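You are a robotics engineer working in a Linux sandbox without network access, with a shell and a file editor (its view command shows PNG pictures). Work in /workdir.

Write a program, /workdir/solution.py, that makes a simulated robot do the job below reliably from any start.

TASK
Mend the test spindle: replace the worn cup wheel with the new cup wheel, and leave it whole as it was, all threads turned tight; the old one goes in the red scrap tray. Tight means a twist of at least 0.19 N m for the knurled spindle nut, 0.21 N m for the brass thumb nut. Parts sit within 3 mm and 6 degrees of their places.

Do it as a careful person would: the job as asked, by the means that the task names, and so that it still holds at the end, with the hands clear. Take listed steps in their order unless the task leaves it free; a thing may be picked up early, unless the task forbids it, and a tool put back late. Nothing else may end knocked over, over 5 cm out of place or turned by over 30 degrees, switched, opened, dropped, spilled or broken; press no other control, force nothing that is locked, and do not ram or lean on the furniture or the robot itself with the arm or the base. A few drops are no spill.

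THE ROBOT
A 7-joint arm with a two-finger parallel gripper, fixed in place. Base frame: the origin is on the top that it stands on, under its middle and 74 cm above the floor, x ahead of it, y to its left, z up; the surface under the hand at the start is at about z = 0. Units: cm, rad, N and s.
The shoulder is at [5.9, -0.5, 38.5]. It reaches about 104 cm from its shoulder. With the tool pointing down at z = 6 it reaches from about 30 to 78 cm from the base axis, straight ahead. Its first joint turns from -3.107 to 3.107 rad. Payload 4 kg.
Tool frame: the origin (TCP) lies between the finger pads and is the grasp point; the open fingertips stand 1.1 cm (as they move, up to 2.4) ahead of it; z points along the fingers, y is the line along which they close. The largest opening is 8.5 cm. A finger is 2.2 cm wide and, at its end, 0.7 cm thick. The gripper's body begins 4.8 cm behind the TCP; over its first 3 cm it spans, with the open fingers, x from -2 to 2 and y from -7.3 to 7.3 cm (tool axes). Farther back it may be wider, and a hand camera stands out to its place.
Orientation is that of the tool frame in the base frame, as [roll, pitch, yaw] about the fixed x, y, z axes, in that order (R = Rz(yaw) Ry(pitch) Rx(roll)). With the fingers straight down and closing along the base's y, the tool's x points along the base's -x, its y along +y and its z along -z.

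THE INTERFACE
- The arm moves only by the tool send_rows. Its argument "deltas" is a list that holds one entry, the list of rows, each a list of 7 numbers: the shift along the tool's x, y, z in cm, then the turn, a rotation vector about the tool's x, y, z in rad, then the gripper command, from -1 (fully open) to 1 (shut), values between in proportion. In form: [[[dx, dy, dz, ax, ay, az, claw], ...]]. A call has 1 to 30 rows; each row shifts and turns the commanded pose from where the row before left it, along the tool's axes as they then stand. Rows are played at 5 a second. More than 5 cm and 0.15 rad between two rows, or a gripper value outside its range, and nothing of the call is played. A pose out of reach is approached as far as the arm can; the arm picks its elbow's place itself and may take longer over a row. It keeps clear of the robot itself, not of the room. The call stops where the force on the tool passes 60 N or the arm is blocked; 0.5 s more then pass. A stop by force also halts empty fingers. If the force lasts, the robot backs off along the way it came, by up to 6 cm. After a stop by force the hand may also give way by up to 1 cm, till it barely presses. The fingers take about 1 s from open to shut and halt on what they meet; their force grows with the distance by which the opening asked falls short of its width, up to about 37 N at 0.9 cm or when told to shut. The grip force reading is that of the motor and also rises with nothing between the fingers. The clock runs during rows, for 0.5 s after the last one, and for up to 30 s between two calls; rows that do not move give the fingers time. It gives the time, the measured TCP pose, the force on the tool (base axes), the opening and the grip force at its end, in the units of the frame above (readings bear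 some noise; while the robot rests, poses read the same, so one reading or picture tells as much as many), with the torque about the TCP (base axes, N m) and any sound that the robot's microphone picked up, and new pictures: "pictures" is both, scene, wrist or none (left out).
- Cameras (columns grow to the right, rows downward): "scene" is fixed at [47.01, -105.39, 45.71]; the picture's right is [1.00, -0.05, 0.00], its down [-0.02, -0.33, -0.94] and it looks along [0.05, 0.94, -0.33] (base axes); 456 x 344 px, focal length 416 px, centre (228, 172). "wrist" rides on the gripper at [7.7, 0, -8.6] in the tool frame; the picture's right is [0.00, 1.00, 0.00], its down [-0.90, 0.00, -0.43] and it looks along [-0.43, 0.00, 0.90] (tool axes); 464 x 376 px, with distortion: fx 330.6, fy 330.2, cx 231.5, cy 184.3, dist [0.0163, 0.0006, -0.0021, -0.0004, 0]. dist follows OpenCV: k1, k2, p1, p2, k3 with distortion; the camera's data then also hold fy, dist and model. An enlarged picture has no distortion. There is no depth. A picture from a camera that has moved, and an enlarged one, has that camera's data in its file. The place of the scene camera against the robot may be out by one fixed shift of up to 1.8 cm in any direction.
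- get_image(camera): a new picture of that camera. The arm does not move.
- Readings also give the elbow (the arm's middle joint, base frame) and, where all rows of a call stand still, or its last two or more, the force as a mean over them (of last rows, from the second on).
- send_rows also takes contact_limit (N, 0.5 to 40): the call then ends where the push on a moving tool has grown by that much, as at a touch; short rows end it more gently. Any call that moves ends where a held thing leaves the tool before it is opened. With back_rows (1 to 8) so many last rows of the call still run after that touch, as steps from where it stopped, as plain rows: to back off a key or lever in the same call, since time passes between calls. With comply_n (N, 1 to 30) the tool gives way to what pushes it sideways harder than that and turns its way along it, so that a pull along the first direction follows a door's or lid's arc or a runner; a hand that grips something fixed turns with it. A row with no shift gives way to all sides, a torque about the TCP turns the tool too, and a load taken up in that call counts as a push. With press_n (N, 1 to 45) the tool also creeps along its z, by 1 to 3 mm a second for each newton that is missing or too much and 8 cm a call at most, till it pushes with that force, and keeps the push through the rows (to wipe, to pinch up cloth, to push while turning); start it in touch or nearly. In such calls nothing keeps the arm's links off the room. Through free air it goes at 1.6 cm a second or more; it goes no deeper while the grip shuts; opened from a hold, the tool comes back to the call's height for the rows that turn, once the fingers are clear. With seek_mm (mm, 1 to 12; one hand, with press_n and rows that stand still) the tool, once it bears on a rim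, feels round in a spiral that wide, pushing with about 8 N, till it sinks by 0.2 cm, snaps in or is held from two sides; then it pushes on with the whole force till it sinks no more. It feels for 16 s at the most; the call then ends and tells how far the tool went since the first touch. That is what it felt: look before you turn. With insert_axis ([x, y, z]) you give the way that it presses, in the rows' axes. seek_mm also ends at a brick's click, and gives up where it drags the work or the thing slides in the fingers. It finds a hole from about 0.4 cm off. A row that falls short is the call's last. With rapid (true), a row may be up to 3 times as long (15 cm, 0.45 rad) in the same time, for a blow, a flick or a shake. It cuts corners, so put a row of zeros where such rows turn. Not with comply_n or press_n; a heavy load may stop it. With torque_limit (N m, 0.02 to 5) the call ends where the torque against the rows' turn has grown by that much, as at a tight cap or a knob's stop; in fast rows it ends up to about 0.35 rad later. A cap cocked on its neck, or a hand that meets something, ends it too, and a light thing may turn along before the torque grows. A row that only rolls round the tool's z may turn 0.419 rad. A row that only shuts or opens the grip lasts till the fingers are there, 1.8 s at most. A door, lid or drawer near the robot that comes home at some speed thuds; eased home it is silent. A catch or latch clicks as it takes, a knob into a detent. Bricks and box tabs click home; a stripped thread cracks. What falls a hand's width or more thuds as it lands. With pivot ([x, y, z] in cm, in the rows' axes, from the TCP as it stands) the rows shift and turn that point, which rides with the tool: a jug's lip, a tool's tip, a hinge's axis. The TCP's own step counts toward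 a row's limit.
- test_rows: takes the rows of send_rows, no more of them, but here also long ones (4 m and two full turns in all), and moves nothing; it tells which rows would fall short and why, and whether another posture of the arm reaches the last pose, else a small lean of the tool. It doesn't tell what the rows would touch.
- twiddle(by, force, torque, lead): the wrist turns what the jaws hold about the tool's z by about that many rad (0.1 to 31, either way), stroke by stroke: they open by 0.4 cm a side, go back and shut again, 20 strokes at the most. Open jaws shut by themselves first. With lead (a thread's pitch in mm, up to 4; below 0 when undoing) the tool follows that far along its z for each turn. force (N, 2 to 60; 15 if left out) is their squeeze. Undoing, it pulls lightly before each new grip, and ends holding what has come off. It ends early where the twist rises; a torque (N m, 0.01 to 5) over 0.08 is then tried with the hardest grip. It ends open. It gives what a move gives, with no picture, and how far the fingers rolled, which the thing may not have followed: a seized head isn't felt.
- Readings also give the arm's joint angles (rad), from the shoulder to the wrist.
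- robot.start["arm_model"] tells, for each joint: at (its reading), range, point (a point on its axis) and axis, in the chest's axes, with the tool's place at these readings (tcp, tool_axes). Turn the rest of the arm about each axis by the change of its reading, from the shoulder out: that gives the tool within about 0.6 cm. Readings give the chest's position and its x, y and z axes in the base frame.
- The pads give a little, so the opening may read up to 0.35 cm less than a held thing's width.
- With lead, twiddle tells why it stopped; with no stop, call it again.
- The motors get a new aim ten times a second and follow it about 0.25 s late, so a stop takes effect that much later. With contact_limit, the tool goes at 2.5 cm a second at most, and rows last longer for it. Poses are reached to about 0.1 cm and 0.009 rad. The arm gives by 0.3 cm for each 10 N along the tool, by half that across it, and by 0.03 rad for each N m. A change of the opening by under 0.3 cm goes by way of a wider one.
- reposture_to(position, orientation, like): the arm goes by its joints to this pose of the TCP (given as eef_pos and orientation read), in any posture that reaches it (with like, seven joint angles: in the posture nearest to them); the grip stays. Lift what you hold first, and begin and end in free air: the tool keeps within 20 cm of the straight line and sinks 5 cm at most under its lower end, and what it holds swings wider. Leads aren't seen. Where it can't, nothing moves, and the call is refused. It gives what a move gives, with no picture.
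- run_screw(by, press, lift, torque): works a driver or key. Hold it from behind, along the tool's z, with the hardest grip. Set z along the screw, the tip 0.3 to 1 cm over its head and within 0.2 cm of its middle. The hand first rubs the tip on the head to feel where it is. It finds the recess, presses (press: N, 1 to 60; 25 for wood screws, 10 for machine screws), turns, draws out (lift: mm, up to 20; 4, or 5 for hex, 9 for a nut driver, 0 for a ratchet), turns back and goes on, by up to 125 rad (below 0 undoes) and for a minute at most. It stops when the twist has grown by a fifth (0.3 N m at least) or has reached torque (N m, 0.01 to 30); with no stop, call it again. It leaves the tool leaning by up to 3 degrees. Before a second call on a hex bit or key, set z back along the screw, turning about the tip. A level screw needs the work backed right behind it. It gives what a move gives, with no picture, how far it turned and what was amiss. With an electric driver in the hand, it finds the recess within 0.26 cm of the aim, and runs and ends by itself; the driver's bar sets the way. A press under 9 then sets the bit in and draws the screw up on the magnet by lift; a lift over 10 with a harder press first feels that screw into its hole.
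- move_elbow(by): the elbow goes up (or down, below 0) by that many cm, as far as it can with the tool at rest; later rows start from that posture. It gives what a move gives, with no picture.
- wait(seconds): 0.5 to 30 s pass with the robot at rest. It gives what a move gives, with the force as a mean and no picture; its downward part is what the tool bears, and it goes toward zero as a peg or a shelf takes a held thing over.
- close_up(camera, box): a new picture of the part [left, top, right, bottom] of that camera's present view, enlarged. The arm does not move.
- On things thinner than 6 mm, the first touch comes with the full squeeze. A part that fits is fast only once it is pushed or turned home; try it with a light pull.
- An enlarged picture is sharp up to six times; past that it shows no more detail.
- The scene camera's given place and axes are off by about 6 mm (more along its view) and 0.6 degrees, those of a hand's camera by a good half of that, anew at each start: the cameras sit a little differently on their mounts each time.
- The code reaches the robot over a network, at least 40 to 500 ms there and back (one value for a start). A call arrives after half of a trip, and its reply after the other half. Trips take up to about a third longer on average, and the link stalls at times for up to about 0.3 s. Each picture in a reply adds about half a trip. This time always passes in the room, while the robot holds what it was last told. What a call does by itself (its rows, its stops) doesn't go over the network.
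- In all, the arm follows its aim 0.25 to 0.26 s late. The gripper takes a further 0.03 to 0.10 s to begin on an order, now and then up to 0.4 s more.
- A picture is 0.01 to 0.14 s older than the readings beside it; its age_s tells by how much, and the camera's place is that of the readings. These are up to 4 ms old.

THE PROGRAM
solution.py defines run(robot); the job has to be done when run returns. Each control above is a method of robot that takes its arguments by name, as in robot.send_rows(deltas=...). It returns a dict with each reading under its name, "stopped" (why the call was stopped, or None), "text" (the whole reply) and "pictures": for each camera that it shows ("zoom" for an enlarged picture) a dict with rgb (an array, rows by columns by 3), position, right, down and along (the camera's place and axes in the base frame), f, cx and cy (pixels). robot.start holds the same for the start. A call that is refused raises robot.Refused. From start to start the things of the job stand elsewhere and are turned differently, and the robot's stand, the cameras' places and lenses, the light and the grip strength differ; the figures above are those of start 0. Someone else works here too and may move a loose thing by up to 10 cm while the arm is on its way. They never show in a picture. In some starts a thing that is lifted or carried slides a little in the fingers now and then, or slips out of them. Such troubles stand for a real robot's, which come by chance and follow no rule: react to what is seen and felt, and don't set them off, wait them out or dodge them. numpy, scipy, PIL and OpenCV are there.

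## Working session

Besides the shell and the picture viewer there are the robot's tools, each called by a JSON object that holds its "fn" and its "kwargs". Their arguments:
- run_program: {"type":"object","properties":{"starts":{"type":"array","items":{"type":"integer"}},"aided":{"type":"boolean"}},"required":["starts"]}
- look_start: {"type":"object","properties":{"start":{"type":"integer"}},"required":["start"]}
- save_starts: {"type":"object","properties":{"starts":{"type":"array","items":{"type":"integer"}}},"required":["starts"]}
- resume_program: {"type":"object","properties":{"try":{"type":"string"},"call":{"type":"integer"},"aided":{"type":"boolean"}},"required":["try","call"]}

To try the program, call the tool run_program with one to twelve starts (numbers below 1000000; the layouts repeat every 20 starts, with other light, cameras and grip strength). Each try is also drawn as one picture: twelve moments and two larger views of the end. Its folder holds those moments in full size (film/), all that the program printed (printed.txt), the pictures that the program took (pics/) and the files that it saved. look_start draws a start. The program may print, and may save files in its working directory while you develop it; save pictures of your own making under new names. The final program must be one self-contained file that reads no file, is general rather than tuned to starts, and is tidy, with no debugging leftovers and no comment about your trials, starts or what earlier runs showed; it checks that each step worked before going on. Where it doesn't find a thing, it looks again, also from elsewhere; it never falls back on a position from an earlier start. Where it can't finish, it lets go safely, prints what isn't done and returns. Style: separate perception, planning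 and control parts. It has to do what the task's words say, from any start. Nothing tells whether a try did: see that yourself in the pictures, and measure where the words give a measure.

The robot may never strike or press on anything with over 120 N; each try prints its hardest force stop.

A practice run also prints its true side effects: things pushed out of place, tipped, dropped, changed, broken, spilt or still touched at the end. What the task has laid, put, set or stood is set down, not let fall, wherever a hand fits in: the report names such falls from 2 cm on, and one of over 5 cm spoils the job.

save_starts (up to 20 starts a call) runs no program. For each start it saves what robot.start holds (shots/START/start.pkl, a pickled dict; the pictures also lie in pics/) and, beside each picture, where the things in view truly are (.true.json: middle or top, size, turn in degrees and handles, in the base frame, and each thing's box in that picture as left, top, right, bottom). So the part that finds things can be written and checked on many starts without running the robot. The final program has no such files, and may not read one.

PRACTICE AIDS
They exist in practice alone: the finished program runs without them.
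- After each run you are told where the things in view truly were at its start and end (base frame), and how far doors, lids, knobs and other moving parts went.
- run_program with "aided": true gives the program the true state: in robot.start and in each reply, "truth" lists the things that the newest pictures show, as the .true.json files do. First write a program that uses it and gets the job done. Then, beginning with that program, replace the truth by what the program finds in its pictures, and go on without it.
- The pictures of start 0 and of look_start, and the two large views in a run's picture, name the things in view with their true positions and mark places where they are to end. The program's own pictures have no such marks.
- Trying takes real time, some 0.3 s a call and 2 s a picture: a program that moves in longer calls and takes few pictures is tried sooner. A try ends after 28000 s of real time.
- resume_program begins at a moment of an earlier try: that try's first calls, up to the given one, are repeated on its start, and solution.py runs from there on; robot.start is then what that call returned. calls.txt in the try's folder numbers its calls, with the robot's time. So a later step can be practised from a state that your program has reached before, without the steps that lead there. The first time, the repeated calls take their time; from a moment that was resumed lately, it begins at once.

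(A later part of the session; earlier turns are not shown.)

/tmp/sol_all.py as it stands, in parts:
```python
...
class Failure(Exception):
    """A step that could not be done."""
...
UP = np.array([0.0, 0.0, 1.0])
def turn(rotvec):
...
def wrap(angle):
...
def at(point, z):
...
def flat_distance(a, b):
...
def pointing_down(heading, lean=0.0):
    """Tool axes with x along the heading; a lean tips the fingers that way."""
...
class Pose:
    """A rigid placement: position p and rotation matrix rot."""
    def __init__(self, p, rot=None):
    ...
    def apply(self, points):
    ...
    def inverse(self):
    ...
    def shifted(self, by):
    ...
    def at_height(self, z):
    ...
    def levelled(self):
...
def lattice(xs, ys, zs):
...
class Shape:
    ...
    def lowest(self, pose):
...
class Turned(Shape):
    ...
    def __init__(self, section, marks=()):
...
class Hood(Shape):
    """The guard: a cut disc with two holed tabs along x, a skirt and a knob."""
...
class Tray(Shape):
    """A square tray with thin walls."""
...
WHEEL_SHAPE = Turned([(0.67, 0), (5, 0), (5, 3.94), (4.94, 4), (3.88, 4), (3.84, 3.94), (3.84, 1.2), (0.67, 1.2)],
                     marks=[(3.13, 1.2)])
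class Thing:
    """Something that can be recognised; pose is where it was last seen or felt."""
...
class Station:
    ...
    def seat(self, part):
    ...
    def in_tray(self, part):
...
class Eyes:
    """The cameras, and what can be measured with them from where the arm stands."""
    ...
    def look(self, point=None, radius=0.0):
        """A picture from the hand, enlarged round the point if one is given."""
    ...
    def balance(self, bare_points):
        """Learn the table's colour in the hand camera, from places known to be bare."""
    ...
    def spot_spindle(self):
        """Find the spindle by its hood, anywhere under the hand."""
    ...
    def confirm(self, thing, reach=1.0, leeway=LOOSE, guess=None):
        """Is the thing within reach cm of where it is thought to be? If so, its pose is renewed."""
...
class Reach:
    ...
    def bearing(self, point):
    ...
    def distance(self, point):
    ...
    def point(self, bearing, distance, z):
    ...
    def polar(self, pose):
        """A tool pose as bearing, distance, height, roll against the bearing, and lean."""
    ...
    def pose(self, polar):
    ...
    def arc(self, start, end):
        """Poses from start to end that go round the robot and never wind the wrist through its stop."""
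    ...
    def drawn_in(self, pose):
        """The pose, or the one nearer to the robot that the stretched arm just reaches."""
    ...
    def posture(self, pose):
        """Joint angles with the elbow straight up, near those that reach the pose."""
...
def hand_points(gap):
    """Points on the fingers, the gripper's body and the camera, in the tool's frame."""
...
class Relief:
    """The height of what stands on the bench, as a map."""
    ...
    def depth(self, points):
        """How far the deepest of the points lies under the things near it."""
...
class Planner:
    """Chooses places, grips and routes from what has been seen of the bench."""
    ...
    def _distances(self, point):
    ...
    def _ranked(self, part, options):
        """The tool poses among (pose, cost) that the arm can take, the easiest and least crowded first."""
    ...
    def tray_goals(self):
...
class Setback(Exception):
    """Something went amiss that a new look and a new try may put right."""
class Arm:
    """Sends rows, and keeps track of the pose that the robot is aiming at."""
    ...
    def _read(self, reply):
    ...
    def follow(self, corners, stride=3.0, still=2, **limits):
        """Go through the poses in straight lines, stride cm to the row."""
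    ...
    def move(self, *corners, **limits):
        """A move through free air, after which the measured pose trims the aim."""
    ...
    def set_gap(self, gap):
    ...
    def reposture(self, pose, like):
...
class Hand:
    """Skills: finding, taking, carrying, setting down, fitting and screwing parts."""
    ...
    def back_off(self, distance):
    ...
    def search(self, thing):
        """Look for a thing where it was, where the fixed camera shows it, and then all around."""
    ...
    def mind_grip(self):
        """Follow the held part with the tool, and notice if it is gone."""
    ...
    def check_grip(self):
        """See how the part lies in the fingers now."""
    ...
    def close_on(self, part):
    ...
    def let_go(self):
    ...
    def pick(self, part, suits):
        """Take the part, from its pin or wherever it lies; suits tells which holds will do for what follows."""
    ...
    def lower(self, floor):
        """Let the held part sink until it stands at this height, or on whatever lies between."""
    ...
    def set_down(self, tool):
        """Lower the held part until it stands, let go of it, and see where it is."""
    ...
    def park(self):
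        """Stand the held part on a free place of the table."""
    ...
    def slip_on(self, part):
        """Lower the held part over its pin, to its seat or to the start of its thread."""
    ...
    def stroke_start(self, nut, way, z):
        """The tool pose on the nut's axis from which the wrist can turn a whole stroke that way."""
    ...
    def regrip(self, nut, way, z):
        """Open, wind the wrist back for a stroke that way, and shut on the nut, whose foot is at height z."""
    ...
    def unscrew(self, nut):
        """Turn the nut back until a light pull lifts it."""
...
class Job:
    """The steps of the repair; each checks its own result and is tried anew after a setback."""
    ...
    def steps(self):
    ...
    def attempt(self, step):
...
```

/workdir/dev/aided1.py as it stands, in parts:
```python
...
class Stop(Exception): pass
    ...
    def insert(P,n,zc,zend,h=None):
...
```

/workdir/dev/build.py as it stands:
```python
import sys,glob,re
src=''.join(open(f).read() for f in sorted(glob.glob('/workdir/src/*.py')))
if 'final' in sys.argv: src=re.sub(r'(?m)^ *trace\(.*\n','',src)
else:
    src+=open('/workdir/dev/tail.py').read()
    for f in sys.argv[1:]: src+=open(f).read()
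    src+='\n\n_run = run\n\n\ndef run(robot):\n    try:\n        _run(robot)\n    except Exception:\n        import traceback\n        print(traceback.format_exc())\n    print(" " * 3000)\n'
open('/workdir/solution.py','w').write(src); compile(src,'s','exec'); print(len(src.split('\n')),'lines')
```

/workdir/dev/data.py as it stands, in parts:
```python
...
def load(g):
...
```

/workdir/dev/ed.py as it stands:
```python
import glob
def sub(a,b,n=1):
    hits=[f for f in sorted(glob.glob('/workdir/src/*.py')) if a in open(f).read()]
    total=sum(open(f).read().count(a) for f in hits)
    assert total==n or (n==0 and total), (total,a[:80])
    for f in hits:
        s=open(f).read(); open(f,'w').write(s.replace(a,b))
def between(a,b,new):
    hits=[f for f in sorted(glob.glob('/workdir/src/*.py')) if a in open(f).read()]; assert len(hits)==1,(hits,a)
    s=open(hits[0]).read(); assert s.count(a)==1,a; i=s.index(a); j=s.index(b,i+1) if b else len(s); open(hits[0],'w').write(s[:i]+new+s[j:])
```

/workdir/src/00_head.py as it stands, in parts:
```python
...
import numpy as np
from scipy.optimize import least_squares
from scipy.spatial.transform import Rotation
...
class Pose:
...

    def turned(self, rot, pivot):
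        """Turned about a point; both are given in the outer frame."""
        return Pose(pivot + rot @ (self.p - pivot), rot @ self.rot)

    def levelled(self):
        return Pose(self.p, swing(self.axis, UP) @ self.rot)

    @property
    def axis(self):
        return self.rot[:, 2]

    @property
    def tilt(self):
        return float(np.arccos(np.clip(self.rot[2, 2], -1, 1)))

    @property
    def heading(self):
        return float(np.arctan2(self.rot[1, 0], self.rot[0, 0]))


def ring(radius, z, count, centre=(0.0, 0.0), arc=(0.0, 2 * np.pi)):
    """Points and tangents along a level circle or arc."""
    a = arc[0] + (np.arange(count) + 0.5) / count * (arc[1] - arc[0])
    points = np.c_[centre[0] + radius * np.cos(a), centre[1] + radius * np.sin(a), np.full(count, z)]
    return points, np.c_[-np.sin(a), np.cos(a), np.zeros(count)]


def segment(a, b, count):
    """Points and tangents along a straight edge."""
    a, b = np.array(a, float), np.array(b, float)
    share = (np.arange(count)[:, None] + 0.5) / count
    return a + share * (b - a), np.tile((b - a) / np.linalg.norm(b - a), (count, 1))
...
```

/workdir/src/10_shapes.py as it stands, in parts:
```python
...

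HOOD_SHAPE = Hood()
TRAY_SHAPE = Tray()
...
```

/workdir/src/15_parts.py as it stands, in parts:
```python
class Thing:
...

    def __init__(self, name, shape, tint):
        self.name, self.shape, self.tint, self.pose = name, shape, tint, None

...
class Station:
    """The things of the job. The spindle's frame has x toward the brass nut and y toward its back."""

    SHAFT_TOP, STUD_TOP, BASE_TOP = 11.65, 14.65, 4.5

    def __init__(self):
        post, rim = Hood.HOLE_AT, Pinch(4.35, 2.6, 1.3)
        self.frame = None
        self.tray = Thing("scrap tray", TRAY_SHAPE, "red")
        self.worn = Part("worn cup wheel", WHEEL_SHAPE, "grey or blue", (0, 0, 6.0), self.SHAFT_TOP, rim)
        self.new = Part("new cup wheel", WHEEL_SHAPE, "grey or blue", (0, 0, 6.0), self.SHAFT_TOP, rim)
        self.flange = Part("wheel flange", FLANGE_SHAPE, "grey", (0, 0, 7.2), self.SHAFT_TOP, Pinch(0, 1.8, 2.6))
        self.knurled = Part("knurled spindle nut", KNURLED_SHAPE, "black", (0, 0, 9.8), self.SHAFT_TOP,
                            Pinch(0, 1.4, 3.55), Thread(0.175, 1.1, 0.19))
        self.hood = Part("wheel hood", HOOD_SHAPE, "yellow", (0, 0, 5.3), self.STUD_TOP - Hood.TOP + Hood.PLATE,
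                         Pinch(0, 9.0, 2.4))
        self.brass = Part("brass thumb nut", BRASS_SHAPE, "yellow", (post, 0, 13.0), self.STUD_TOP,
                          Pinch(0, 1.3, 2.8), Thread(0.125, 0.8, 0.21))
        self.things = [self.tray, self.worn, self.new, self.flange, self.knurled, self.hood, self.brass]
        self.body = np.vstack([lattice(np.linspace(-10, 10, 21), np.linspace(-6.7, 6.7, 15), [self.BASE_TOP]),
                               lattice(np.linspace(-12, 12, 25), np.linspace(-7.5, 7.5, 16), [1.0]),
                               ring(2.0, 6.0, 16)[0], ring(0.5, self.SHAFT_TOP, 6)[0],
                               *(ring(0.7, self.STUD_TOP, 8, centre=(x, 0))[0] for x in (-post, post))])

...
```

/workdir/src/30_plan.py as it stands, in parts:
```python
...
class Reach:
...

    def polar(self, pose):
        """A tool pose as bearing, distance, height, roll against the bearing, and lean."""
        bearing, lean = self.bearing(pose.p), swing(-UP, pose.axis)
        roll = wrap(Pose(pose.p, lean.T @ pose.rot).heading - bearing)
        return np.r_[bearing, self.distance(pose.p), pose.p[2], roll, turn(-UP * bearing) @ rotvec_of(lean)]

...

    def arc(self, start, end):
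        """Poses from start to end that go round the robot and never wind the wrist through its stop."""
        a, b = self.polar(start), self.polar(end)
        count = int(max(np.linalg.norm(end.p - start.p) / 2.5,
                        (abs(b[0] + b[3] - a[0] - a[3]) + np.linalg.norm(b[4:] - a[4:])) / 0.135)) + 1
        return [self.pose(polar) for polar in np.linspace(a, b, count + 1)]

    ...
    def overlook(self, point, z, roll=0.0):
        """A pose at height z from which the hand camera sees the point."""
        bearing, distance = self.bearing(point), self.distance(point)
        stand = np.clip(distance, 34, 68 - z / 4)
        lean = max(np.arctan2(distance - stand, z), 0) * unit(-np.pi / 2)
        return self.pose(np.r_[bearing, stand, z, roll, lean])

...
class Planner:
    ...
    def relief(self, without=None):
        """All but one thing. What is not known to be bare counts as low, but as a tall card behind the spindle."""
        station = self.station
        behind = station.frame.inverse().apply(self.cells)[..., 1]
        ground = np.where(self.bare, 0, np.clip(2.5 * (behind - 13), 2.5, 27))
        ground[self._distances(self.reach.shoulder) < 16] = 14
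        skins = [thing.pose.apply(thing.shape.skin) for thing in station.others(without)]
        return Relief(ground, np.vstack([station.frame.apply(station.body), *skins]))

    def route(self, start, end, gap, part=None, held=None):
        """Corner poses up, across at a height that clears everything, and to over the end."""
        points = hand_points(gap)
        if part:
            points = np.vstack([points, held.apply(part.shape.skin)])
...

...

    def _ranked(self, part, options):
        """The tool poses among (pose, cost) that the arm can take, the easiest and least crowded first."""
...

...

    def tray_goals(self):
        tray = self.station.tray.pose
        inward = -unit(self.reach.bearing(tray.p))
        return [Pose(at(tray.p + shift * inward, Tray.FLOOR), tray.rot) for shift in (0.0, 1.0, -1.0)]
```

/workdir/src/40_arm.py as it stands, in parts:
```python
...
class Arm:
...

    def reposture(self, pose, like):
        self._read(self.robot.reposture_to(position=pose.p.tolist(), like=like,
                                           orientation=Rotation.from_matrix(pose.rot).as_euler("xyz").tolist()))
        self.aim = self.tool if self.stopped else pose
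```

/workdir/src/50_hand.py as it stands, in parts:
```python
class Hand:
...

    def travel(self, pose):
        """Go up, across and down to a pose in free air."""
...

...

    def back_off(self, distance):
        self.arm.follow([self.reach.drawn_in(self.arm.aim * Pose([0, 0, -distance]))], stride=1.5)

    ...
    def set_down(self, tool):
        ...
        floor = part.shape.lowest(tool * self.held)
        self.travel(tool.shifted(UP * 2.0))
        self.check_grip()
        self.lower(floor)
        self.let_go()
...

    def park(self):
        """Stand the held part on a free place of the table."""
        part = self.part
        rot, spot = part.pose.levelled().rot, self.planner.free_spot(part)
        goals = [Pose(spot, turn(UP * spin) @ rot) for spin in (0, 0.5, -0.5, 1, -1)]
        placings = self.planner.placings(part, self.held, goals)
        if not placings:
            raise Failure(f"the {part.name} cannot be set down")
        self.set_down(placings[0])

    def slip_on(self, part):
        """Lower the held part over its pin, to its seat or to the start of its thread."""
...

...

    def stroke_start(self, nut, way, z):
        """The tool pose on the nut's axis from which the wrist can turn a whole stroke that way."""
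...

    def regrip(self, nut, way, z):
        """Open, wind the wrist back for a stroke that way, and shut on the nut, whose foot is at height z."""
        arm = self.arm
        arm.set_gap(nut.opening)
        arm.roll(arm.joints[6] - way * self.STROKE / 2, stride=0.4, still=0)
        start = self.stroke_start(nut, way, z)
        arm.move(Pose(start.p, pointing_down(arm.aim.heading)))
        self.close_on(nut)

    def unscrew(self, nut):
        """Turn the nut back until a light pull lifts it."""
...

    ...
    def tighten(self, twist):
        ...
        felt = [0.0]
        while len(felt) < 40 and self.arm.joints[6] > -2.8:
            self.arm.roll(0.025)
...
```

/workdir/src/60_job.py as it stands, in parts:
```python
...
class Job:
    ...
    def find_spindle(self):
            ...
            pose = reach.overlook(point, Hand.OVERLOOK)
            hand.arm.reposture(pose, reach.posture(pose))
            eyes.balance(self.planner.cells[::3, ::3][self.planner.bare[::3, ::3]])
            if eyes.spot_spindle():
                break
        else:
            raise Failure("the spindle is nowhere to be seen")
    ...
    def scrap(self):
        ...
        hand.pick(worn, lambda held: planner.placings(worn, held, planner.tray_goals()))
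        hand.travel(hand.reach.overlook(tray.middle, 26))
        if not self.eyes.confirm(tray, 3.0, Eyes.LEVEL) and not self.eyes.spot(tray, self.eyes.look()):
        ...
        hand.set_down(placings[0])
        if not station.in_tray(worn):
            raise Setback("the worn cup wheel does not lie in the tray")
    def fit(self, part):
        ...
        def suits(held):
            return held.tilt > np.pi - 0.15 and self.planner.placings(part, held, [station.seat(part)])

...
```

```bash
cd /workdir && cp -r src dev/src_v1 && cat > /tmp/e.py <<'E'
import sys; sys.path.insert(0,'/workdir/dev')
from ed import *
sub('from scipy.optimize','from scipy.ndimage import maximum_filter1d\nfrom scipy.optimize')
sub('''HOOD_SHAPE = Hood()''','''class Stand(Shape):
    """The plate that the arm is bolted to, in the base frame; it juts out over the bench."""

    NEAR, FAR, UNDER, TOP = (-9.0, -12.5), (12.0, 22.0), 7.0, 10.0
    skin = lattice(*np.linspace(NEAR, FAR, 40).T, [TOP])

    def clearance(self, points):
        return np.linalg.norm(points[..., :2] - np.clip(points[..., :2], self.NEAR, self.FAR), axis=-1)

    def hides(self, points, eye):
        shares = [(z - points[:, 2:]) / (eye[2] - points[:, 2:]) for z in (self.UNDER, self.TOP)]
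        return np.any([(self.clearance(points + share * (eye - points)) < 0.3) & (share[:, 0] > 0)
                       for share in shares], axis=0)


STAND_SHAPE = Stand()
HOOD_SHAPE = Hood()''')
sub('''    def __init__(self, name, shape, tint):
        self.name, self.shape, self.tint, self.pose = name, shape, tint, None''','''    def __init__(self, name, shape, tint, pose=None):
        self.name, self.shape, self.tint, self.pose = name, shape, tint, pose''')
sub('''        self.things = [self.tray, self.worn, self.new, self.flange, self.knurled, self.hood, self.brass]
''','''        self.things = [Thing("robot's stand", STAND_SHAPE, "black", Pose(np.zeros(3))),
                       self.tray, self.worn, self.new, self.flange, self.knurled, self.hood, self.brass]
''')
# winding
sub('''    def polar(self, pose):
        """A tool pose as bearing, distance, height, roll against the bearing, and lean."""''','''    def polar(self, pose, wrist=0.0):
        """A tool pose as bearing, distance, height, roll against the bearing (near the wrist's angle), and lean."""''')
sub('roll = wrap(Pose(pose.p, lean.T @ pose.rot).heading - bearing)','roll = wrist + wrap(Pose(pose.p, lean.T @ pose.rot).heading - bearing - wrist)')
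sub('def arc(self, start, end):','def arc(self, start, end, wrist):')
sub('a, b = self.polar(start), self.polar(end)','a, b = self.polar(start, wrist), self.polar(end)')
sub('np.linalg.norm(end.p - start.p) / 2.5,','np.linalg.norm(end.p - start.p) / 2.0,')
sub('''        bearing, distance = self.bearing(point), self.distance(point)
        stand = np.clip(distance, 34, 68 - z / 4)''','''        bearing, distance = np.clip(self.bearing(point), -1.5, 1.5), self.distance(point)
        stand = np.clip(distance, 34, 68 - z / 4)''')
sub('''        ground[self._distances(self.reach.shoulder) < 16] = 14
''','')
between('    def route(self, start, end','    def _ranked(','''    def route(self, across, gap, part=None, held=None):
        """The poses raised clear of everything: a held part stays low, and an empty hand well above loose things."""
        points, relief = hand_points(gap), self.relief(part)
        if part:
            points = np.vstack([points, held.apply(part.shape.skin)])
        needed = maximum_filter1d([pose.p[2] + relief.depth(pose.apply(points)) + 1.6 for pose in across], 3)
        if part:
            heights = np.minimum(np.maximum.accumulate(needed), np.maximum.accumulate(needed[::-1])[::-1])
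        else:
            cruise = max(needed.max(), 15 * (flat_distance(across[0].p, across[-1].p) > 3))
            heights = [max(pose.p[2], cruise) for pose in across]
        return [self.reach.drawn_in(pose.at_height(z)) for pose, z in zip(across, heights)]

    def free_spots(self, part):
        """Bare places near the part, within easy reach and clear of everything else, the best first."""
        room = cv2.distanceTransform(np.uint8(self.relief(part).close <= 0), cv2.DIST_L2, 5) * Relief.CELL
        spare = room - min(part.shape.radius, Hood.DISC)
        out = self._distances(self.reach.shoulder)
        behind = self.station.frame.inverse().apply(self.cells)[..., 1]
        cost = self._distances(part.middle) + 10 * np.maximum(4.0 - spare, 0) + 3 * np.maximum(out - 63, 0)
        cost[(spare < 1) | (out < 33) | (out > 66 + part.pinch.out) | (behind > 3) | (self.cells[..., 0] < 12)] = np.inf
        for _ in range(6):
            if np.isfinite(cost.min()):
                spot = self.cells[np.unravel_index(cost.argmin(), cost.shape)]
                cost[self._distances(spot) < 5] = np.inf
                yield spot

''')
between('    def tray_goals(self):',None,'''    def tray_goals(self):
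        """Places for a wheel in the tray that can be reached from above, past the robot's stand."""
        tray, shifts = self.station.tray.pose, np.linspace(-2.3, 2.3, 5)
        points = tray.apply(lattice(shifts, shifts, [Tray.FLOOR]))
        lack = np.maximum(WHEEL_SHAPE.radius + 1.8 - STAND_SHAPE.clearance(points), 0)
        order = np.argsort(np.linalg.norm(points - tray.p, axis=1))
        return [Pose(points[i], tray.rot) for i in order if lack[i] < lack.min() + 0.2][:9]


''')
# arm
between('    def reposture(self, pose, like):',None,'''    def reposture(self, pose, like):
        """Go to the pose in a posture like this one; False if the robot finds no way."""
        try:
            self._read(self.robot.reposture_to(position=pose.p.tolist(), like=like,
                                               orientation=Rotation.from_matrix(pose.rot).as_euler("xyz").tolist()))
        except self.robot.Refused:
            return False
        self.aim = self.tool if self.stopped else pose
        return not self.stopped


''')
between('    def travel(self, pose):','    def back_off(','''    @property
    def winding(self):
        return self.reach.polar(self.arm.aim, self.arm.joints[6])[3]

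    def travel(self, pose):
        """Go up, across and down to a pose in free air; a held part is carried slowly, and stopped at a touch."""
        arm = self.arm
        route = self.planner.route(self.reach.arc(arm.aim, pose, self.winding), arm.gap, self.part, self.held)
        if self.part:
            try:
                arm.move(*route, pose, contact_limit=8)
            finally:
                self.mind_grip()
        else:
            arm.move(route[0], *route)
            if np.linalg.norm(route[-1].p - pose.p) > 0.05:
                arm.move(pose, contact_limit=10)

    def overlook(self, point, z=OVERLOOK, roll=0.0):
        """Hold the open hand high over a point."""
        self.travel(self.reach.overlook(point, z, roll))
        self.arm.set_gap(Arm.OPEN)

''')
between('    def park(self):','    def slip_on(','''    def park(self):
        """Stand the held part on a free place of the table."""
        part = self.part
        rots = [turn(UP * spin) @ part.pose.levelled().rot for spin in (0, 0.5, -0.5, 1, -1)]
        for spot in self.planner.free_spots(part):
            for tool in self.planner.placings(part, self.held, [Pose(spot, rot) for rot in rots]):
                return self.set_down(tool)
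        raise Failure(f"there is no free place for the {part.name}")

''')
sub('''        self.travel(tool.shifted(UP * 2.0))
        self.check_grip()
''','''        self.travel(tool.shifted(UP * 1.6))
''')
between('    def stroke_start(','    def unscrew(','''    def regrip(self, nut, way, z):
        """Open, wind the wrist back for a stroke that way, and shut on the nut, whose foot is at height z."""
        arm = self.arm
        arm.set_gap(nut.opening)
        arm.roll(self.winding - way * self.STROKE / 2, stride=0.4, still=0)
        arm.move(Pose(at(self.station.seat(nut).p, z + nut.pinch.height + Planner.PAD), pointing_down(arm.aim.heading)))
        self.close_on(nut)

''')
sub('while len(felt) < 40 and self.arm.joints[6] > -2.8:','while len(felt) < 40 and self.winding > -2.6:')
sub('''            hand.arm.reposture(pose, reach.posture(pose))
            eyes.balance(self.planner.cells[::3, ::3][self.planner.bare[::3, ::3]])
            if eyes.spot_spindle():
                break
''','''            if hand.arm.reposture(pose, reach.posture(pose)):
                eyes.balance(self.planner.cells[::3, ::3][self.planner.bare[::3, ::3]])
                if eyes.spot_spindle():
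                    break
''')
sub('held.tilt > np.pi - 0.15','held.tilt > np.pi - 0.5')
between('        hand.travel(hand.reach.overlook(tray.middle, 26))','        if not station.in_tray(worn):','''        for _ in range(2):
            placings = planner.placings(worn, hand.held, planner.tray_goals())
            if not placings:
                raise Setback("the scrap tray is out of reach with this grip")
            before = tray.pose.p
            hand.travel(placings[0].shifted(UP * (Tray.height + 1.2)))
            if not self.eyes.confirm(tray, 1.0, Eyes.LEVEL):
                hand.park()
                hand.search(tray)
                raise Setback("the scrap tray was not where it had been seen")
            if flat_distance(tray.pose.p, before) < 0.4:
                break
        hand.lower(Tray.FLOOR)
        hand.let_go()
        hand.back_off(5.0)
        if not self.eyes.confirm(worn):
            hand.search(worn)
''')
E
python /tmp/e.py && cat > dev/x_drop.py <<'E'


# ---- development only: let parts fall during carries, and photograph how they land
_rng = np.random.default_rng()
_travel = Hand.travel
_dropped = set()
CHANCE = {"brass thumb nut": 0.45, "wheel hood": 0.6, "knurled spindle nut": 0.7, "wheel flange": 0.8, "worn cup wheel": 1, "new cup wheel": 1}


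def _drop_travel(self, pose):
    part, arm = self.part, self.arm
    key = part and (part.name, flat_distance(part.pose.p, self.station.seat(part).p) < 1)
    if not part or key in _dropped or flat_distance(pose.p, arm.aim.p) < 5:
        return _travel(self, pose)
    _dropped.add(key)
    if _rng.random() > CHANCE[part.name]:
        return _travel(self, pose)
    route = self.planner.route(self.reach.arc(arm.aim, pose, self.winding), arm.gap, self.part, self.held)
    high = [k for k, p in enumerate(route) if part.shape.lowest(p * self.held) > 5] or [0]
    k = int(_rng.choice(high)); nxt = route[min(k + 1, len(route) - 1)]
    arm.follow(route[:k + 1] + [route[k].shifted(_rng.random() * (nxt.p - route[k].p))], stride=1.5)
    self.mind_grip()
    print("## DROP", part.name, "local", self.station.frame.inverse().apply(part.pose.p))
    arm.set_gap(part.pinch.width + 0.5)
    arm.set_gap(0)
    _after(self, part)
    self.mind_grip()
    return _travel(self, pose)


def _after(self, part):
    pass


Hand.travel = _drop_travel
E
cat > dev/x_shoot.py <<'E'


def _after(self, part):
    import pickle
    robot, arm = self.arm.robot, self.arm
    if arm.gap > 0.5:
        print("## still held"); return
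    self.part = None
    self.back_off(5)
    def true():
        for cam in ("wrist", "scene"):
            for t in robot.get_image(camera=cam)["truth"]:
                if t["name"] == part.name: return t
    self.overlook(part.middle)
    t = true()
    print("## LANDED", t)
    if t is None: raise Failure("lost")
    mid = np.array([v for k, v in t.items() if k.startswith("middle")][0], float)
    print("## local", self.station.frame.inverse().apply(mid))
    shots = []
    class Spy:
        def get_image(s, **k):
            r = robot.get_image(**k); shots.append((r["pictures"]["wrist"], arm.tool.p, arm.tool.rot, arm.gap)); return r
        def close_up(s, **k):
            r = robot.close_up(**k); shots.append((r["pictures"]["zoom"], arm.tool.p, arm.tool.rot, arm.gap)); return r
    self.eyes.robot = Spy()
    self.eyes.look(); self.eyes.look(mid, 1.3 * part.shape.radius + 1)
    for roll in (1.3, -1.3):
        self.overlook(mid, 27, roll)
        self.eyes.look(); self.eyes.look(mid, 1.3 * part.shape.radius + 4)
    self.eyes.robot = robot
    pickle.dump(dict(name=part.name, truth=t, shots=shots, mount=self.eyes.mount, table=self.eyes.table, bare=self.planner.bare, frame=(self.station.frame.p, self.station.frame.rot),
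                     poses={x.name: (x.pose.p, x.pose.rot) for x in self.station.things}), open(f"drop{len(_dropped)}.pkl", "wb"))
    self.overlook(mid)
    if abs(mid[2] - part.shape.height / 2) > 0.3 and flat_distance(mid, self.station.seat(part).p) > 0.5 or not self.eyes.spot(part, self.eyes.look()):
        raise Failure("not upright")
    raise Setback("dropped")
E
python dev/build.py dev/x_drop.py dev/x_shoot.py; python - <<'E'
import json
print(json.dumps(json.load(open('/workdir/shots/0/pics/000_wrist.true.json')))[:900])
E
grep -n "truth" dev/*.py | head -5
```

```text
1523 lines
{"time_s": 0.0, "things": [{"name": "new cup wheel", "centre": [37.1, 10.9, 2.0], "size": [10.0, 10.0, 4.0], "yaw": -85.0, "tilt": 0, "foot_top_z": [0.0, 4.0], "handles": [[32.7, 10.5, 3.2]], "box": [152, -10, 240, 81]}, {"name": "wheel flange", "centre": [46.0, -13.4, 8.5], "size": [4.0, 4.2, 2.6], "yaw": -45.0, "tilt": 0, "foot_top_z": [7.2, 9.8]}, {"name": "wheel hood", "centre": [47.1, -12.3, 10.5], "size": [19.0, 9.2, 10.3], "yaw": -45.0, "tilt": 0, "foot_top_z": [5.3, 15.6], "box": [-6, 59, 50, 181]}, {"name": "knurled spindle nut", "centre": [46.0, -13.4, 10.9], "size": [3.6, 3.6, 2.1], "yaw": -45.0, "tilt": 0, "foot_top_z": [9.8, 11.9]}, {"name": "brass thumb nut", "centre": [51.8, -19.2, 13.9], "size": [2.8, 2.8, 1.8], "yaw": -45.0, "tilt": 0, "foot_top_z": [13.0, 14.8]}, {"name": "worn cup wheel", "centre": [46.0, -13.4, 8.0], "size": [10.0, 10.0, 4.0], "yaw": -45.0, "tilt": 0,
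dev/aided1.py:13:        s.sync(); s.scene=robot.get_image(camera='scene'); s.T.update({t['name']:t for t in s.scene.get('truth') or []}); s.scene=s.scene['pictures']['scene']
dev/aided1.py:17:        for t in r.get('truth') or []: s.T[t['name']]=t
dev/aided1.py:61:        for t in r.get('truth') or []: s.T[t['name']]=t
dev/aided1.py:70:        for t in r.get('truth') or []: s.T[t['name']]=t
dev/aided1.py:112:            for t in robot.get_image(camera='scene')['truth']: a.T[t['name']]=t
```

```bash
cd /workdir && sed -i 's/k.startswith("middle")/k.startswith("centre")/' dev/x_shoot.py && python dev/build.py dev/x_drop.py dev/x_shoot.py
```

```text
1523 lines
```

{"fn": "run_program", "kwargs": {"starts": [0,2,3,4,5,7,8,10,11,12,14,15], "aided": true}}

```text
start 0: the program ran to its end; ended at 256 s after 109 calls; force stops 0; side effects: ts hood on the floor; picture: runs/016_start0/film.png
truly, at the start (base frame, cm): new cup wheel middle [37.1, 10.9, 2.0], turned -85.0 degrees; wheel flange middle [46.0, -13.4, 8.5], turned -45.0 degrees; wheel hood middle [47.1, -12.3, 10.5], turned -45.0 degrees; knurled spindle nut middle [46.0, -13.4, 10.9], turned -45.0 degrees; brass thumb nut middle [51.8, -19.2, 13.9], turned -45.0 degrees; worn cup wheel middle [46.0, -13.4, 8.0], turned -45.0 degrees; scrap top [72.5, -37.8, 0.4], turned -45.0 degrees; spindle leaflet middle [60.5, 15.7, 13.3], turned -45.0 degrees
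truly, at the end (base frame, cm): new cup wheel middle [37.1, 10.9, 2.0], turned -85.0 degrees; wheel flange middle [46.0, -13.4, 8.5], turned -45.0 degrees; wheel hood middle [0.2, -103.7, -69.7], turned 98.0 degrees; knurled spindle nut middle [46.0, -13.4, 10.9], turned -45.0 degrees; brass thumb nut middle [58.5, -26.5, 0.9], turned -156.0 degrees; worn cup wheel middle [46.0, -13.4, 8.0], turned -45.0 degrees; scrap top [72.5, -37.8, 0.4], turned -45.0 degrees

start 2: the program ran to its end; ended at 227 s after 103 calls; force stops 0; side effects: none; picture: runs/016_start2/film.png
truly, at the start (base frame, cm): new cup wheel middle [75.2, 31.2, 2.0], turned -159.0 degrees; wheel flange middle [48.0, 26.9, 8.5], turned 180.0 degrees; wheel hood middle [48.0, 25.4, 10.5], turned 180.0 degrees; knurled spindle nut middle [48.0, 26.9, 10.9], turned 180.0 degrees; brass thumb nut middle [39.8, 26.9, 13.9], turned 180.0 degrees; worn cup wheel middle [48.0, 26.9, 8.0], turned 180.0 degrees; scrap top [12.0, 25.4, 0.4], turned 180.0 degrees; welded test plate middle [22.0, 47.9, 0.7], turned -176.0 degrees; red scrap tray middle [12.0, 25.4, 1.5], turned 180.0 degrees
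truly, at the end (base frame, cm): new cup wheel middle [75.2, 31.2, 2.0], turned -159.0 degrees; wheel flange middle [48.0, 26.9, 8.5], turned 180.0 degrees; wheel hood middle [48.0, 25.4, 10.4], turned 180.0 degrees; knurled spindle nut middle [48.0, 26.9, 10.9], turned 180.0 degrees; brass thumb nut middle [35.8, 27.4, 1.7], turned 1.0 degrees; worn cup wheel middle [48.0, 26.9, 8.0], turned 180.0 degrees; scrap top [12.0, 25.4, 0.4], turned 180.0 degrees

start 3: the program ran to its end; ended at 430 s after 181 calls; force stops 0; side effects: none; picture: runs/016_start3/film.png
truly, at the start (base frame, cm): new cup wheel middle [78.1, -17.9, 2.0], turned 69.0 degrees; wheel hood middle [48.0, -24.6, 10.5], turned 180.0 degrees; knurled spindle nut middle [48.0, -23.1, 10.9], turned 180.0 degrees; brass thumb nut middle [39.8, -23.1, 13.9], turned 180.0 degrees; worn cup wheel middle [48.0, -23.1, 8.0], turned 180.0 degrees; scrap top [12.0, -24.6, 0.4], turned 180.0 degrees; spindle leaflet middle [37.1, -56.1, 13.3], turned 176.0 degrees
truly, at the end (base frame, cm): new cup wheel middle [78.1, -17.9, 2.0], turned 69.0 degrees; wheel flange middle [57.3, -16.6, 6.3], turned -154.0 degrees; wheel hood middle [47.9, -6.0, 5.2], turned 180.0 degrees; knurled spindle nut middle [66.6, -17.6, 1.1], turned 82.0 degrees; brass thumb nut middle [29.9, -23.1, 0.9], turned 56.0 degrees; worn cup wheel middle [48.0, -23.1, 8.0], turned 180.0 degrees; scrap top [12.0, -24.6, 0.4], turned 180.0 degrees

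start 4: the program ran to its end; ended at 441 s after 209 calls; force stops 0; side effects: ts scrap was pushed out of place; picture: runs/016_start4/film.png
truly, at the start (base frame, cm): new cup wheel middle [72.8, 22.0, 2.0], turned -125.0 degrees; wheel flange middle [48.0, 26.9, 8.5], turned 180.0 degrees; wheel hood middle [48.0, 25.4, 10.5], turned 180.0 degrees; knurled spindle nut middle [48.0, 26.9, 10.9], turned 180.0 degrees; brass thumb nut middle [39.8, 26.9, 13.9], turned 180.0 degrees; worn cup wheel middle [48.0, 26.9, 8.0], turned 180.0 degrees; scrap top [12.0, 25.4, 0.4], turned 180.0 degrees; welded test plate middle [22.0, 47.9, 0.7], turned -176.0 degrees; red scrap tray middle [12.0, 25.4, 1.5], turned 180.0 degrees
truly, at the end (base frame, cm): new cup wheel middle [72.8, 22.0, 2.0], turned -125.0 degrees; wheel flange middle [48.0, 26.9, 8.5], turned 180.0 degrees; wheel hood middle [48.0, 43.8, 5.2], turned 180.0 degrees; knurled spindle nut middle [41.5, 40.7, 1.8], turned 0.0 degrees; brass thumb nut middle [26.5, 28.0, 0.9], turned -60.0 degrees; worn cup wheel middle [48.0, 26.9, 8.0], turned 180.0 degrees; scrap top [18.0, 33.4, 1.0], turned 135.0 degrees

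start 5: the program ran to its end; ended at 330 s after 155 calls; force stops 0; side effects: ts hood on the floor; picture: runs/016_start5/film.png
truly, at the start (base frame, cm): new cup wheel middle [73.4, -34.2, 2.0], turned 53.0 degrees; wheel hood middle [53.0, -24.6, 10.5], turned 180.0 degrees; brass thumb nut middle [44.8, -23.1, 13.9], turned 180.0 degrees; worn cup wheel middle [53.0, -23.1, 8.0], turned 180.0 degrees; scrap top [17.0, -24.6, 0.4], turned 180.0 degrees; spindle leaflet middle [42.9, -58.1, 13.3], turned 172.0 degrees; red scrap tray middle [17.0, -24.6, 1.5], turned 180.0 degrees
truly, at the end (base frame, cm): new cup wheel middle [73.4, -34.2, 2.0], turned 53.0 degrees; wheel flange middle [53.0, -23.1, 8.5], turned 180.0 degrees; knurled spindle nut middle [53.0, -23.1, 10.9], turned 180.0 degrees; brass thumb nut middle [35.1, -17.0, 0.9], turned -24.0 degrees; worn cup wheel middle [53.0, -23.1, 8.0], turned 180.0 degrees; scrap top [17.0, -24.6, 0.4], turned 180.0 degrees

start 7: the program ran to its end; ended at 318 s after 135 calls; force stops 0; side effects: ts hood on the floor; picture: runs/016_start7/film.png
truly, at the start (base frame, cm): new cup wheel middle [72.0, 24.8, 2.0], turned -37.0 degrees; wheel flange middle [48.0, 26.9, 8.5], turned 180.0 degrees; wheel hood middle [48.0, 25.4, 10.5], turned 180.0 degrees; knurled spindle nut middle [48.0, 26.9, 10.9], turned 180.0 degrees; brass thumb nut middle [39.8, 26.9, 13.9], turned 180.0 degrees; worn cup wheel middle [48.0, 26.9, 8.0], turned 180.0 degrees; scrap top [12.0, 25.4, 0.4], turned 180.0 degrees; welded test plate middle [22.0, 47.9, 0.7], turned -176.0 degrees; red scrap tray middle [12.0, 25.4, 1.5], turned 180.0 degrees; spindle leaflet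 middle [39.8, -0.7, 13.3], turned -168.0 degrees
truly, at the end (base frame, cm):

start 8: the program ran to its end; ended at 390 s after 175 calls; force stops 0; side effects: none; picture: runs/016_start8/film.png
truly, at the start (base frame, cm): new cup wheel middle [20.6, 28.9, 2.0], turned 58.0 degrees; wheel hood middle [40.0, -5.2, 10.5], turned -45.0 degrees; brass thumb nut middle [44.8, -12.1, 13.9], turned -45.0 degrees; worn cup wheel middle [39.0, -6.3, 8.0], turned -45.0 degrees; scrap top [65.5, -30.7, 0.4], turned -45.0 degrees; spindle leaflet middle [69.7, 14.4, 13.3], turned -49.0 degrees
truly, at the end (base frame, cm): new cup wheel middle [20.6, 28.9, 2.0], turned 58.0 degrees; wheel flange middle [39.0, -6.3, 8.5], turned -45.0 degrees; wheel hood middle [31.2, -22.4, 5.2], turned -45.0 degrees; knurled spindle nut middle [42.9, -16.4, 6.1], turned 126.0 degrees; brass thumb nut middle [52.0, -19.6, 0.9], turned -152.0 degrees; worn cup wheel middle [39.0, -6.3, 8.0], turned -45.0 degrees; scrap top [65.5, -30.7, 0.4], turned -45.0 degrees

start 10: the program ran to its end; ended at 390 s after 176 calls; force stops 0; side effects: none; picture: runs/016_start10/film.png
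truly, at the start (base frame, cm): new cup wheel middle [78.1, -25.3, 2.0], turned 6.0 degrees; wheel flange middle [53.0, -23.1, 8.5], turned 180.0 degrees; wheel hood middle [53.0, -24.6, 10.5], turned 180.0 degrees; knurled spindle nut middle [53.0, -23.1, 10.9], turned 180.0 degrees; brass thumb nut middle [44.8, -23.1, 13.9], turned 180.0 degrees; worn cup wheel middle [53.0, -23.1, 8.0], turned 180.0 degrees; scrap top [17.0, -24.6, 0.4], turned 180.0 degrees
truly, at the end (base frame, cm): new cup wheel middle [78.1, -25.3, 2.0], turned 6.0 degrees; wheel flange middle [53.0, -23.1, 8.5], turned 180.0 degrees; wheel hood middle [53.0, -6.0, 5.2], turned -180.0 degrees; knurled spindle nut middle [43.8, -4.5, 1.1], turned 67.0 degrees; brass thumb nut middle [35.0, -23.0, 0.9], turned 58.0 degrees; worn cup wheel middle [53.0, -23.1, 8.0], turned 180.0 degrees; scrap top [17.0, -24.6, 0.4], turned 180.0 degrees; welded test plate middle [27.0, -2.1, 0.7], turned -176.0 degrees

start 11: the program ran to its end; ended at 267 s after 141 calls; force stops 0; side effects: none; picture: runs/016_start11/film.png
truly, at the start (base frame, cm): new cup wheel middle [81.4, 18.4, 2.0], turned 81.0 degrees; wheel flange middle [53.0, 21.9, 8.5], turned 180.0 degrees; wheel hood middle [53.0, 20.4, 10.5], turned 180.0 degrees; knurled spindle nut middle [53.0, 21.9, 10.9], turned 180.0 degrees; brass thumb nut middle [44.8, 21.9, 13.9], turned 180.0 degrees; worn cup wheel middle [53.0, 21.9, 8.0], turned 180.0 degrees; scrap top [17.0, 20.4, 0.4], turned 180.0 degrees
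truly, at the end (base frame, cm): new cup wheel middle [81.4, 18.4, 2.0], turned 81.0 degrees; wheel flange middle [53.0, 21.9, 8.5], turned 180.0 degrees; wheel hood middle [53.0, 20.5, 10.4], turned 180.0 degrees; knurled spindle nut middle [53.0, 21.9, 10.9], turned 180.0 degrees; brass thumb nut middle [38.4, 22.4, 0.9], turned 144.0 degrees; worn cup wheel middle [53.0, 21.9, 8.0], turned 180.0 degrees; scrap top [17.0, 20.4, 0.4], turned 180.0 degrees; red scrap tray middle [17.0, 20.4, 1.5], turned 180.0 degrees; welded test plate middle [27.0, 42.9, 0.7], turned -176.0 degrees; spindle leaflet middle [48.9, -10.7, 13.3], turned -179.0 degrees

start 12: the program ran to its end; ended at 613 s after 282 calls; force stops 0; side effects: ts worn was dropped, not set down; picture: runs/016_start12/film.png
truly, at the start (base frame, cm): new cup wheel middle [19.8, 24.9, 2.0], turned 101.0 degrees; wheel flange middle [42.0, 23.1, 8.5], turned 0.0 degrees; wheel hood middle [42.0, 24.6, 10.5], turned 0.0 degrees; knurled spindle nut middle [42.0, 23.1, 10.9], turned 0.0 degrees; brass thumb nut middle [50.2, 23.1, 13.9], turned 0.0 degrees; worn cup wheel middle [42.0, 23.1, 8.0], turned 0.0 degrees; scrap top [78.0, 24.6, 0.4], turned 0.0 degrees
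truly, at the end (base frame, cm): new cup wheel middle [19.8, 24.9, 2.0], turned 101.0 degrees; wheel flange middle [65.5, 11.9, 1.3], turned 21.0 degrees; wheel hood middle [42.0, 6.0, 5.2], turned 0.0 degrees; knurled spindle nut middle [57.0, 9.5, 1.1], turned 93.0 degrees; brass thumb nut middle [62.6, 20.7, 0.9], turned 146.0 degrees; worn cup wheel middle [57.7, 26.4, 2.7], turned 5.0 degrees; scrap top [78.0, 24.6, 0.4], turned 0.0 degrees

start 14: the program ran to its end; ended at 271 s after 111 calls; force stops 0; side effects: ts hood on the floor; picture: runs/016_start14/film.png
truly, at the start (base frame, cm): new cup wheel middle [36.4, -5.5, 2.0], turned -43.0 degrees; wheel flange middle [48.7, 10.7, 8.5], turned 45.0 degrees; wheel hood middle [47.6, 11.8, 10.5], turned 45.0 degrees; knurled spindle nut middle [48.7, 10.7, 10.9], turned 45.0 degrees; brass thumb nut middle [54.5, 16.5, 13.9], turned 45.0 degrees; worn cup wheel middle [48.7, 10.7, 8.0], turned 45.0 degrees; scrap top [73.1, 37.2, 0.4], turned 45.0 degrees
truly, at the end (base frame, cm): new cup wheel middle [36.4, -5.5, 2.0], turned -43.0 degrees; wheel flange middle [48.7, 10.7, 8.5], turned 45.0 degrees; wheel hood middle [141.6, -53.8, -69.4], turned -139.0 degrees; knurled spindle nut middle [48.7, 10.7, 10.9], turned 45.0 degrees; brass thumb nut middle [62.1, 23.6, 0.9], turned -70.0 degrees; worn cup wheel middle [48.7, 10.7, 8.0], turned 45.0 degrees; scrap top [73.1, 37.2, 0.4], turned 45.0 degrees

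start 15: the program ran to its end; ended at 242 s after 117 calls; force stops 0; side effects: ts hood on the floor; picture: runs/016_start15/film.png
truly, at the start (base frame, cm): new cup wheel middle [74.4, 20.3, 2.0], turned -51.0 degrees; wheel flange middle [48.0, 26.9, 8.5], turned 180.0 degrees; wheel hood middle [48.0, 25.4, 10.5], turned 180.0 degrees; knurled spindle nut middle [48.0, 26.9, 10.9], turned 180.0 degrees; brass thumb nut middle [39.8, 26.9, 13.9], turned 180.0 degrees; worn cup wheel middle [48.0, 26.9, 8.0], turned 180.0 degrees; scrap top [12.0, 25.4, 0.4], turned 180.0 degrees; spindle leaflet middle [39.0, -1.3, 13.3], turned 175.0 degrees
truly, at the end (base frame, cm): new cup wheel middle [74.4, 20.3, 2.0], turned -51.0 degrees; wheel flange middle [48.1, 26.9, 8.5], turned 180.0 degrees; knurled spindle nut middle [48.0, 26.9, 10.9], turned 180.0 degrees; brass thumb nut middle [30.0, 26.5, 0.9], turned -50.0 degrees; worn cup wheel middle [48.0, 26.9, 8.0], turned 180.0 degrees; scrap top [12.0, 25.4, 0.4], turned 180.0 degrees; spindle leaflet middle [39.0, -1.3, 13.3], turned 175.0 degrees
```

```bash
cd /workdir; for d in runs/016_*; do echo $d; grep -E "DROP|LANDED|## local|Trying|Stopped|Error|still held|confirm<scrap" $d/printed.txt | sed -E "s/'size.*'yaw/'yaw/; s/, 'handles.*//; s/, 'box.*//; s/Not done.*//; s/\{'name': '[a-z ]*', //" | grep -v "again: dropped" | cut -c1-150; done
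```

```text
runs/016_start0
## DROP wheel hood local [  0.98 -12.34  12.65]
## LANDED 'centre': [0.2, -103.7, -69.7], 'yaw': 98.0, 'tilt': 153, 'foot_top_z': [-76.8, -62.5]}
## local [ 31.34 -96.31 -69.7 ]
Stopped: not upright. 
runs/016_start10
## DROP knurled spindle nut local [ 3.81 -4.2  12.78]
## LANDED 'centre': [43.8, -4.5, 1.1], 'yaw': 67.0, 'tilt': 180, 'foot_top_z': [0.0, 2.1]}
## local [  9.14 -18.61   1.1 ]
Stopped: not upright. 
runs/016_start11
## DROP brass thumb nut local [14.5  -0.45 14.89]
## LANDED 'centre': [38.4, 22.4, 0.9], 'yaw': 144.0, 'tilt': 0, 'foot_top_z': [0.0, 1.8]}
## local [14.59 -0.5   0.9 ]
Trying again: the fingers met something on their way to the brass thumb nut.
Trying again: the fingers met something on their way to the brass thumb nut.
Trying again: the fingers met something on their way to the brass thumb nut.
Trying again: the fingers met something on their way to the brass thumb nut.
Trying again: the fingers met something on their way to the brass thumb nut.
Trying again: the fingers met something on their way to the brass thumb nut.
Trying again: the fingers met something on their way to the brass thumb nut.
Stopped: it went amiss too often. 
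runs/016_start12
## DROP brass thumb nut local [13.78 -0.02 15.7 ]
## LANDED 'centre': [60.8, 21.7, 0.9], 'yaw': 178.0, 'tilt': 180, 'foot_top_z': [0.0, 1.8]}
## local [18.82 -1.44  0.9 ]
## DROP wheel flange local [15.54 -5.57  7.08]
## LANDED 'centre': [57.6, 17.5, 1.3], 'yaw': 18.0, 'tilt': 0, 'foot_top_z': [0.0, 2.6]}
## local [15.62 -5.64  1.3 ]
## DROP wheel flange local [16.31 -5.93  4.12]
## LANDED 'centre': [58.3, 16.9, 1.3], 'yaw': 21.0, 'tilt': 0, 'foot_top_z': [0.0, 2.6]}
## local [16.32 -6.24  1.3 ]
## DROP worn cup wheel local [13.21  2.05 16.25]
## LANDED 'centre': [57.7, 26.4, 2.7], 'yaw': 5.0, 'tilt': 8, 'foot_top_z': [-0.3, 5.7]
## local [15.73  3.26  2.7 ]
Stopped: not upright. 
runs/016_start14
## DROP wheel hood local [ 0.66 -4.39 16.21]
## LANDED 'centre': [141.6, -53.8, -69.4], 'yaw': -139.0, 'tilt': 90, 'foot_top_z': [-74.0, -64.8]}
## local [  20.02 -111.25  -69.4 ]
Stopped: not upright. 
runs/016_start15
## DROP wheel hood local [-0.32 -2.46 16.45]
## LANDED 'centre': [108.4, 28.2, -69.6], 'yaw': -176.0, 'tilt': 153, 'foot_top_z': [-77.0, -62.3]}
## local [-60.44  -1.1  -69.6 ]
Stopped: not upright. 
runs/016_start2
## DROP brass thumb nut local [12.2  -0.45 16.33]
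## LANDED 'centre': [35.8, 27.4, 1.7], 'yaw': 1.0, 'tilt': 0, 'foot_top_z': [0.8, 2.6]}
## local [12.24 -0.51  1.7 ]
Stopped: not upright. 
runs/016_start3
## DROP wheel flange local [-9.18 -6.55 11.74]
## LANDED 'centre': [57.3, -16.6, 6.3], 'yaw': -154.0, 'tilt': 0, 'foot_top_z': [5.0, 7.6]}
## local [-9.33 -6.47  6.3 ]
Stopped: not upright. 
runs/016_start4
## DROP brass thumb nut local [13.12 -0.43 15.77]
## LANDED 'centre': [21.5, 27.7, 0.9], 'yaw': -15.0, 'tilt': 0, 'foot_top_z': [0.0, 1.8]}
## local [26.54 -0.85  0.9 ]
## DROP knurled spindle nut local [ 6.45 -7.23 11.28]
## LANDED 'centre': [41.5, 40.7, 1.8], 'yaw': 0.0, 'tilt': 90, 'foot_top_z': [-0.1, 3.7]}
## local [  6.5  -13.79   1.8 ]
Stopped: not upright. 
runs/016_start5
Trying again: the brass thumb nut slipped out of the fingers.
Trying again: the brass thumb nut slipped out of the fingers.
## DROP wheel hood local [ -0.66 -14.35  11.62]
## LANDED 'centre': [93.2, -3.8, -69.7], 'yaw': -113.0, 'tilt': 153, 'foot_top_z': [-76.7, -62.6]}
## local [-40.16 -19.35 -69.7 ]
Stopped: not upright. 
runs/016_start7
## DROP brass thumb nut local [11.2  -0.3  16.24]
## LANDED 'centre': [29.7, 26.5, 0.9], 'yaw': 174.0, 'tilt': 180, 'foot_top_z': [0.0, 1.8]}
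## local [18.31  0.37  0.9 ]
## DROP wheel hood local [ -0.75 -14.01  11.61]
## LANDED None
Stopped: lost. 
runs/016_start8
## DROP knurled spindle nut local [ 8.86 -2.58 16.26]
## LANDED 'centre': [42.9, -16.4, 6.1], 'yaw': 126.0, 'tilt': 0, 'foot_top_z': [5.0, 7.1]}
## local [ 9.9  -4.34  6.1 ]
Stopped: not upright. 
```

```bash
cd /workdir && sed -i 's/11.65, 14.65, 4.5/11.65, 14.65, 5.0/' src/15_parts.py && cat > dev/x_hood.py <<'E'


def run(robot):
    job = Job(robot); hand, st, arm = job.hand, job.station, job.hand.arm
    for name, step in job.steps()[:5]:
        job.attempt(step)
    def true(part):
        for cam in ("wrist", "scene"):
            for t in robot.get_image(camera=cam)["truth"]:
                if t["name"] == part.name: return t
    for part, hs in ((st.hood, (2, 3, 4, 5, 6, 7, 8, 10, 12)),):
        for h in hs:
            hand.pick(part, lambda held: True)
            spot = st.frame.apply([0, -18, h])
            arm.move(arm.aim.shifted(spot - part.pose.p)); hand.mind_grip(); p0 = part.pose.p
            hand.part = None
            arm.claw = 1 - 2 * (part.pinch.width + 0.5) / 8.5
            r = robot.send_rows(deltas=[[[0, 0, 0, 0, 0, 0, arm.claw]]], pictures="both"); arm._read(r)
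            robot.get_image(camera="scene")
            hand.back_off(5); hand.overlook(p0)
            t = true(part)
            print("## H", h, t and (st.frame.inverse().apply(t["centre"]), t["yaw"], t["tilt"]))
            if not t or t["tilt"] > 10 or not job.eyes.spot(part, job.eyes.look()): return
E
python dev/build.py dev/x_hood.py
```

```text
1474 lines
```

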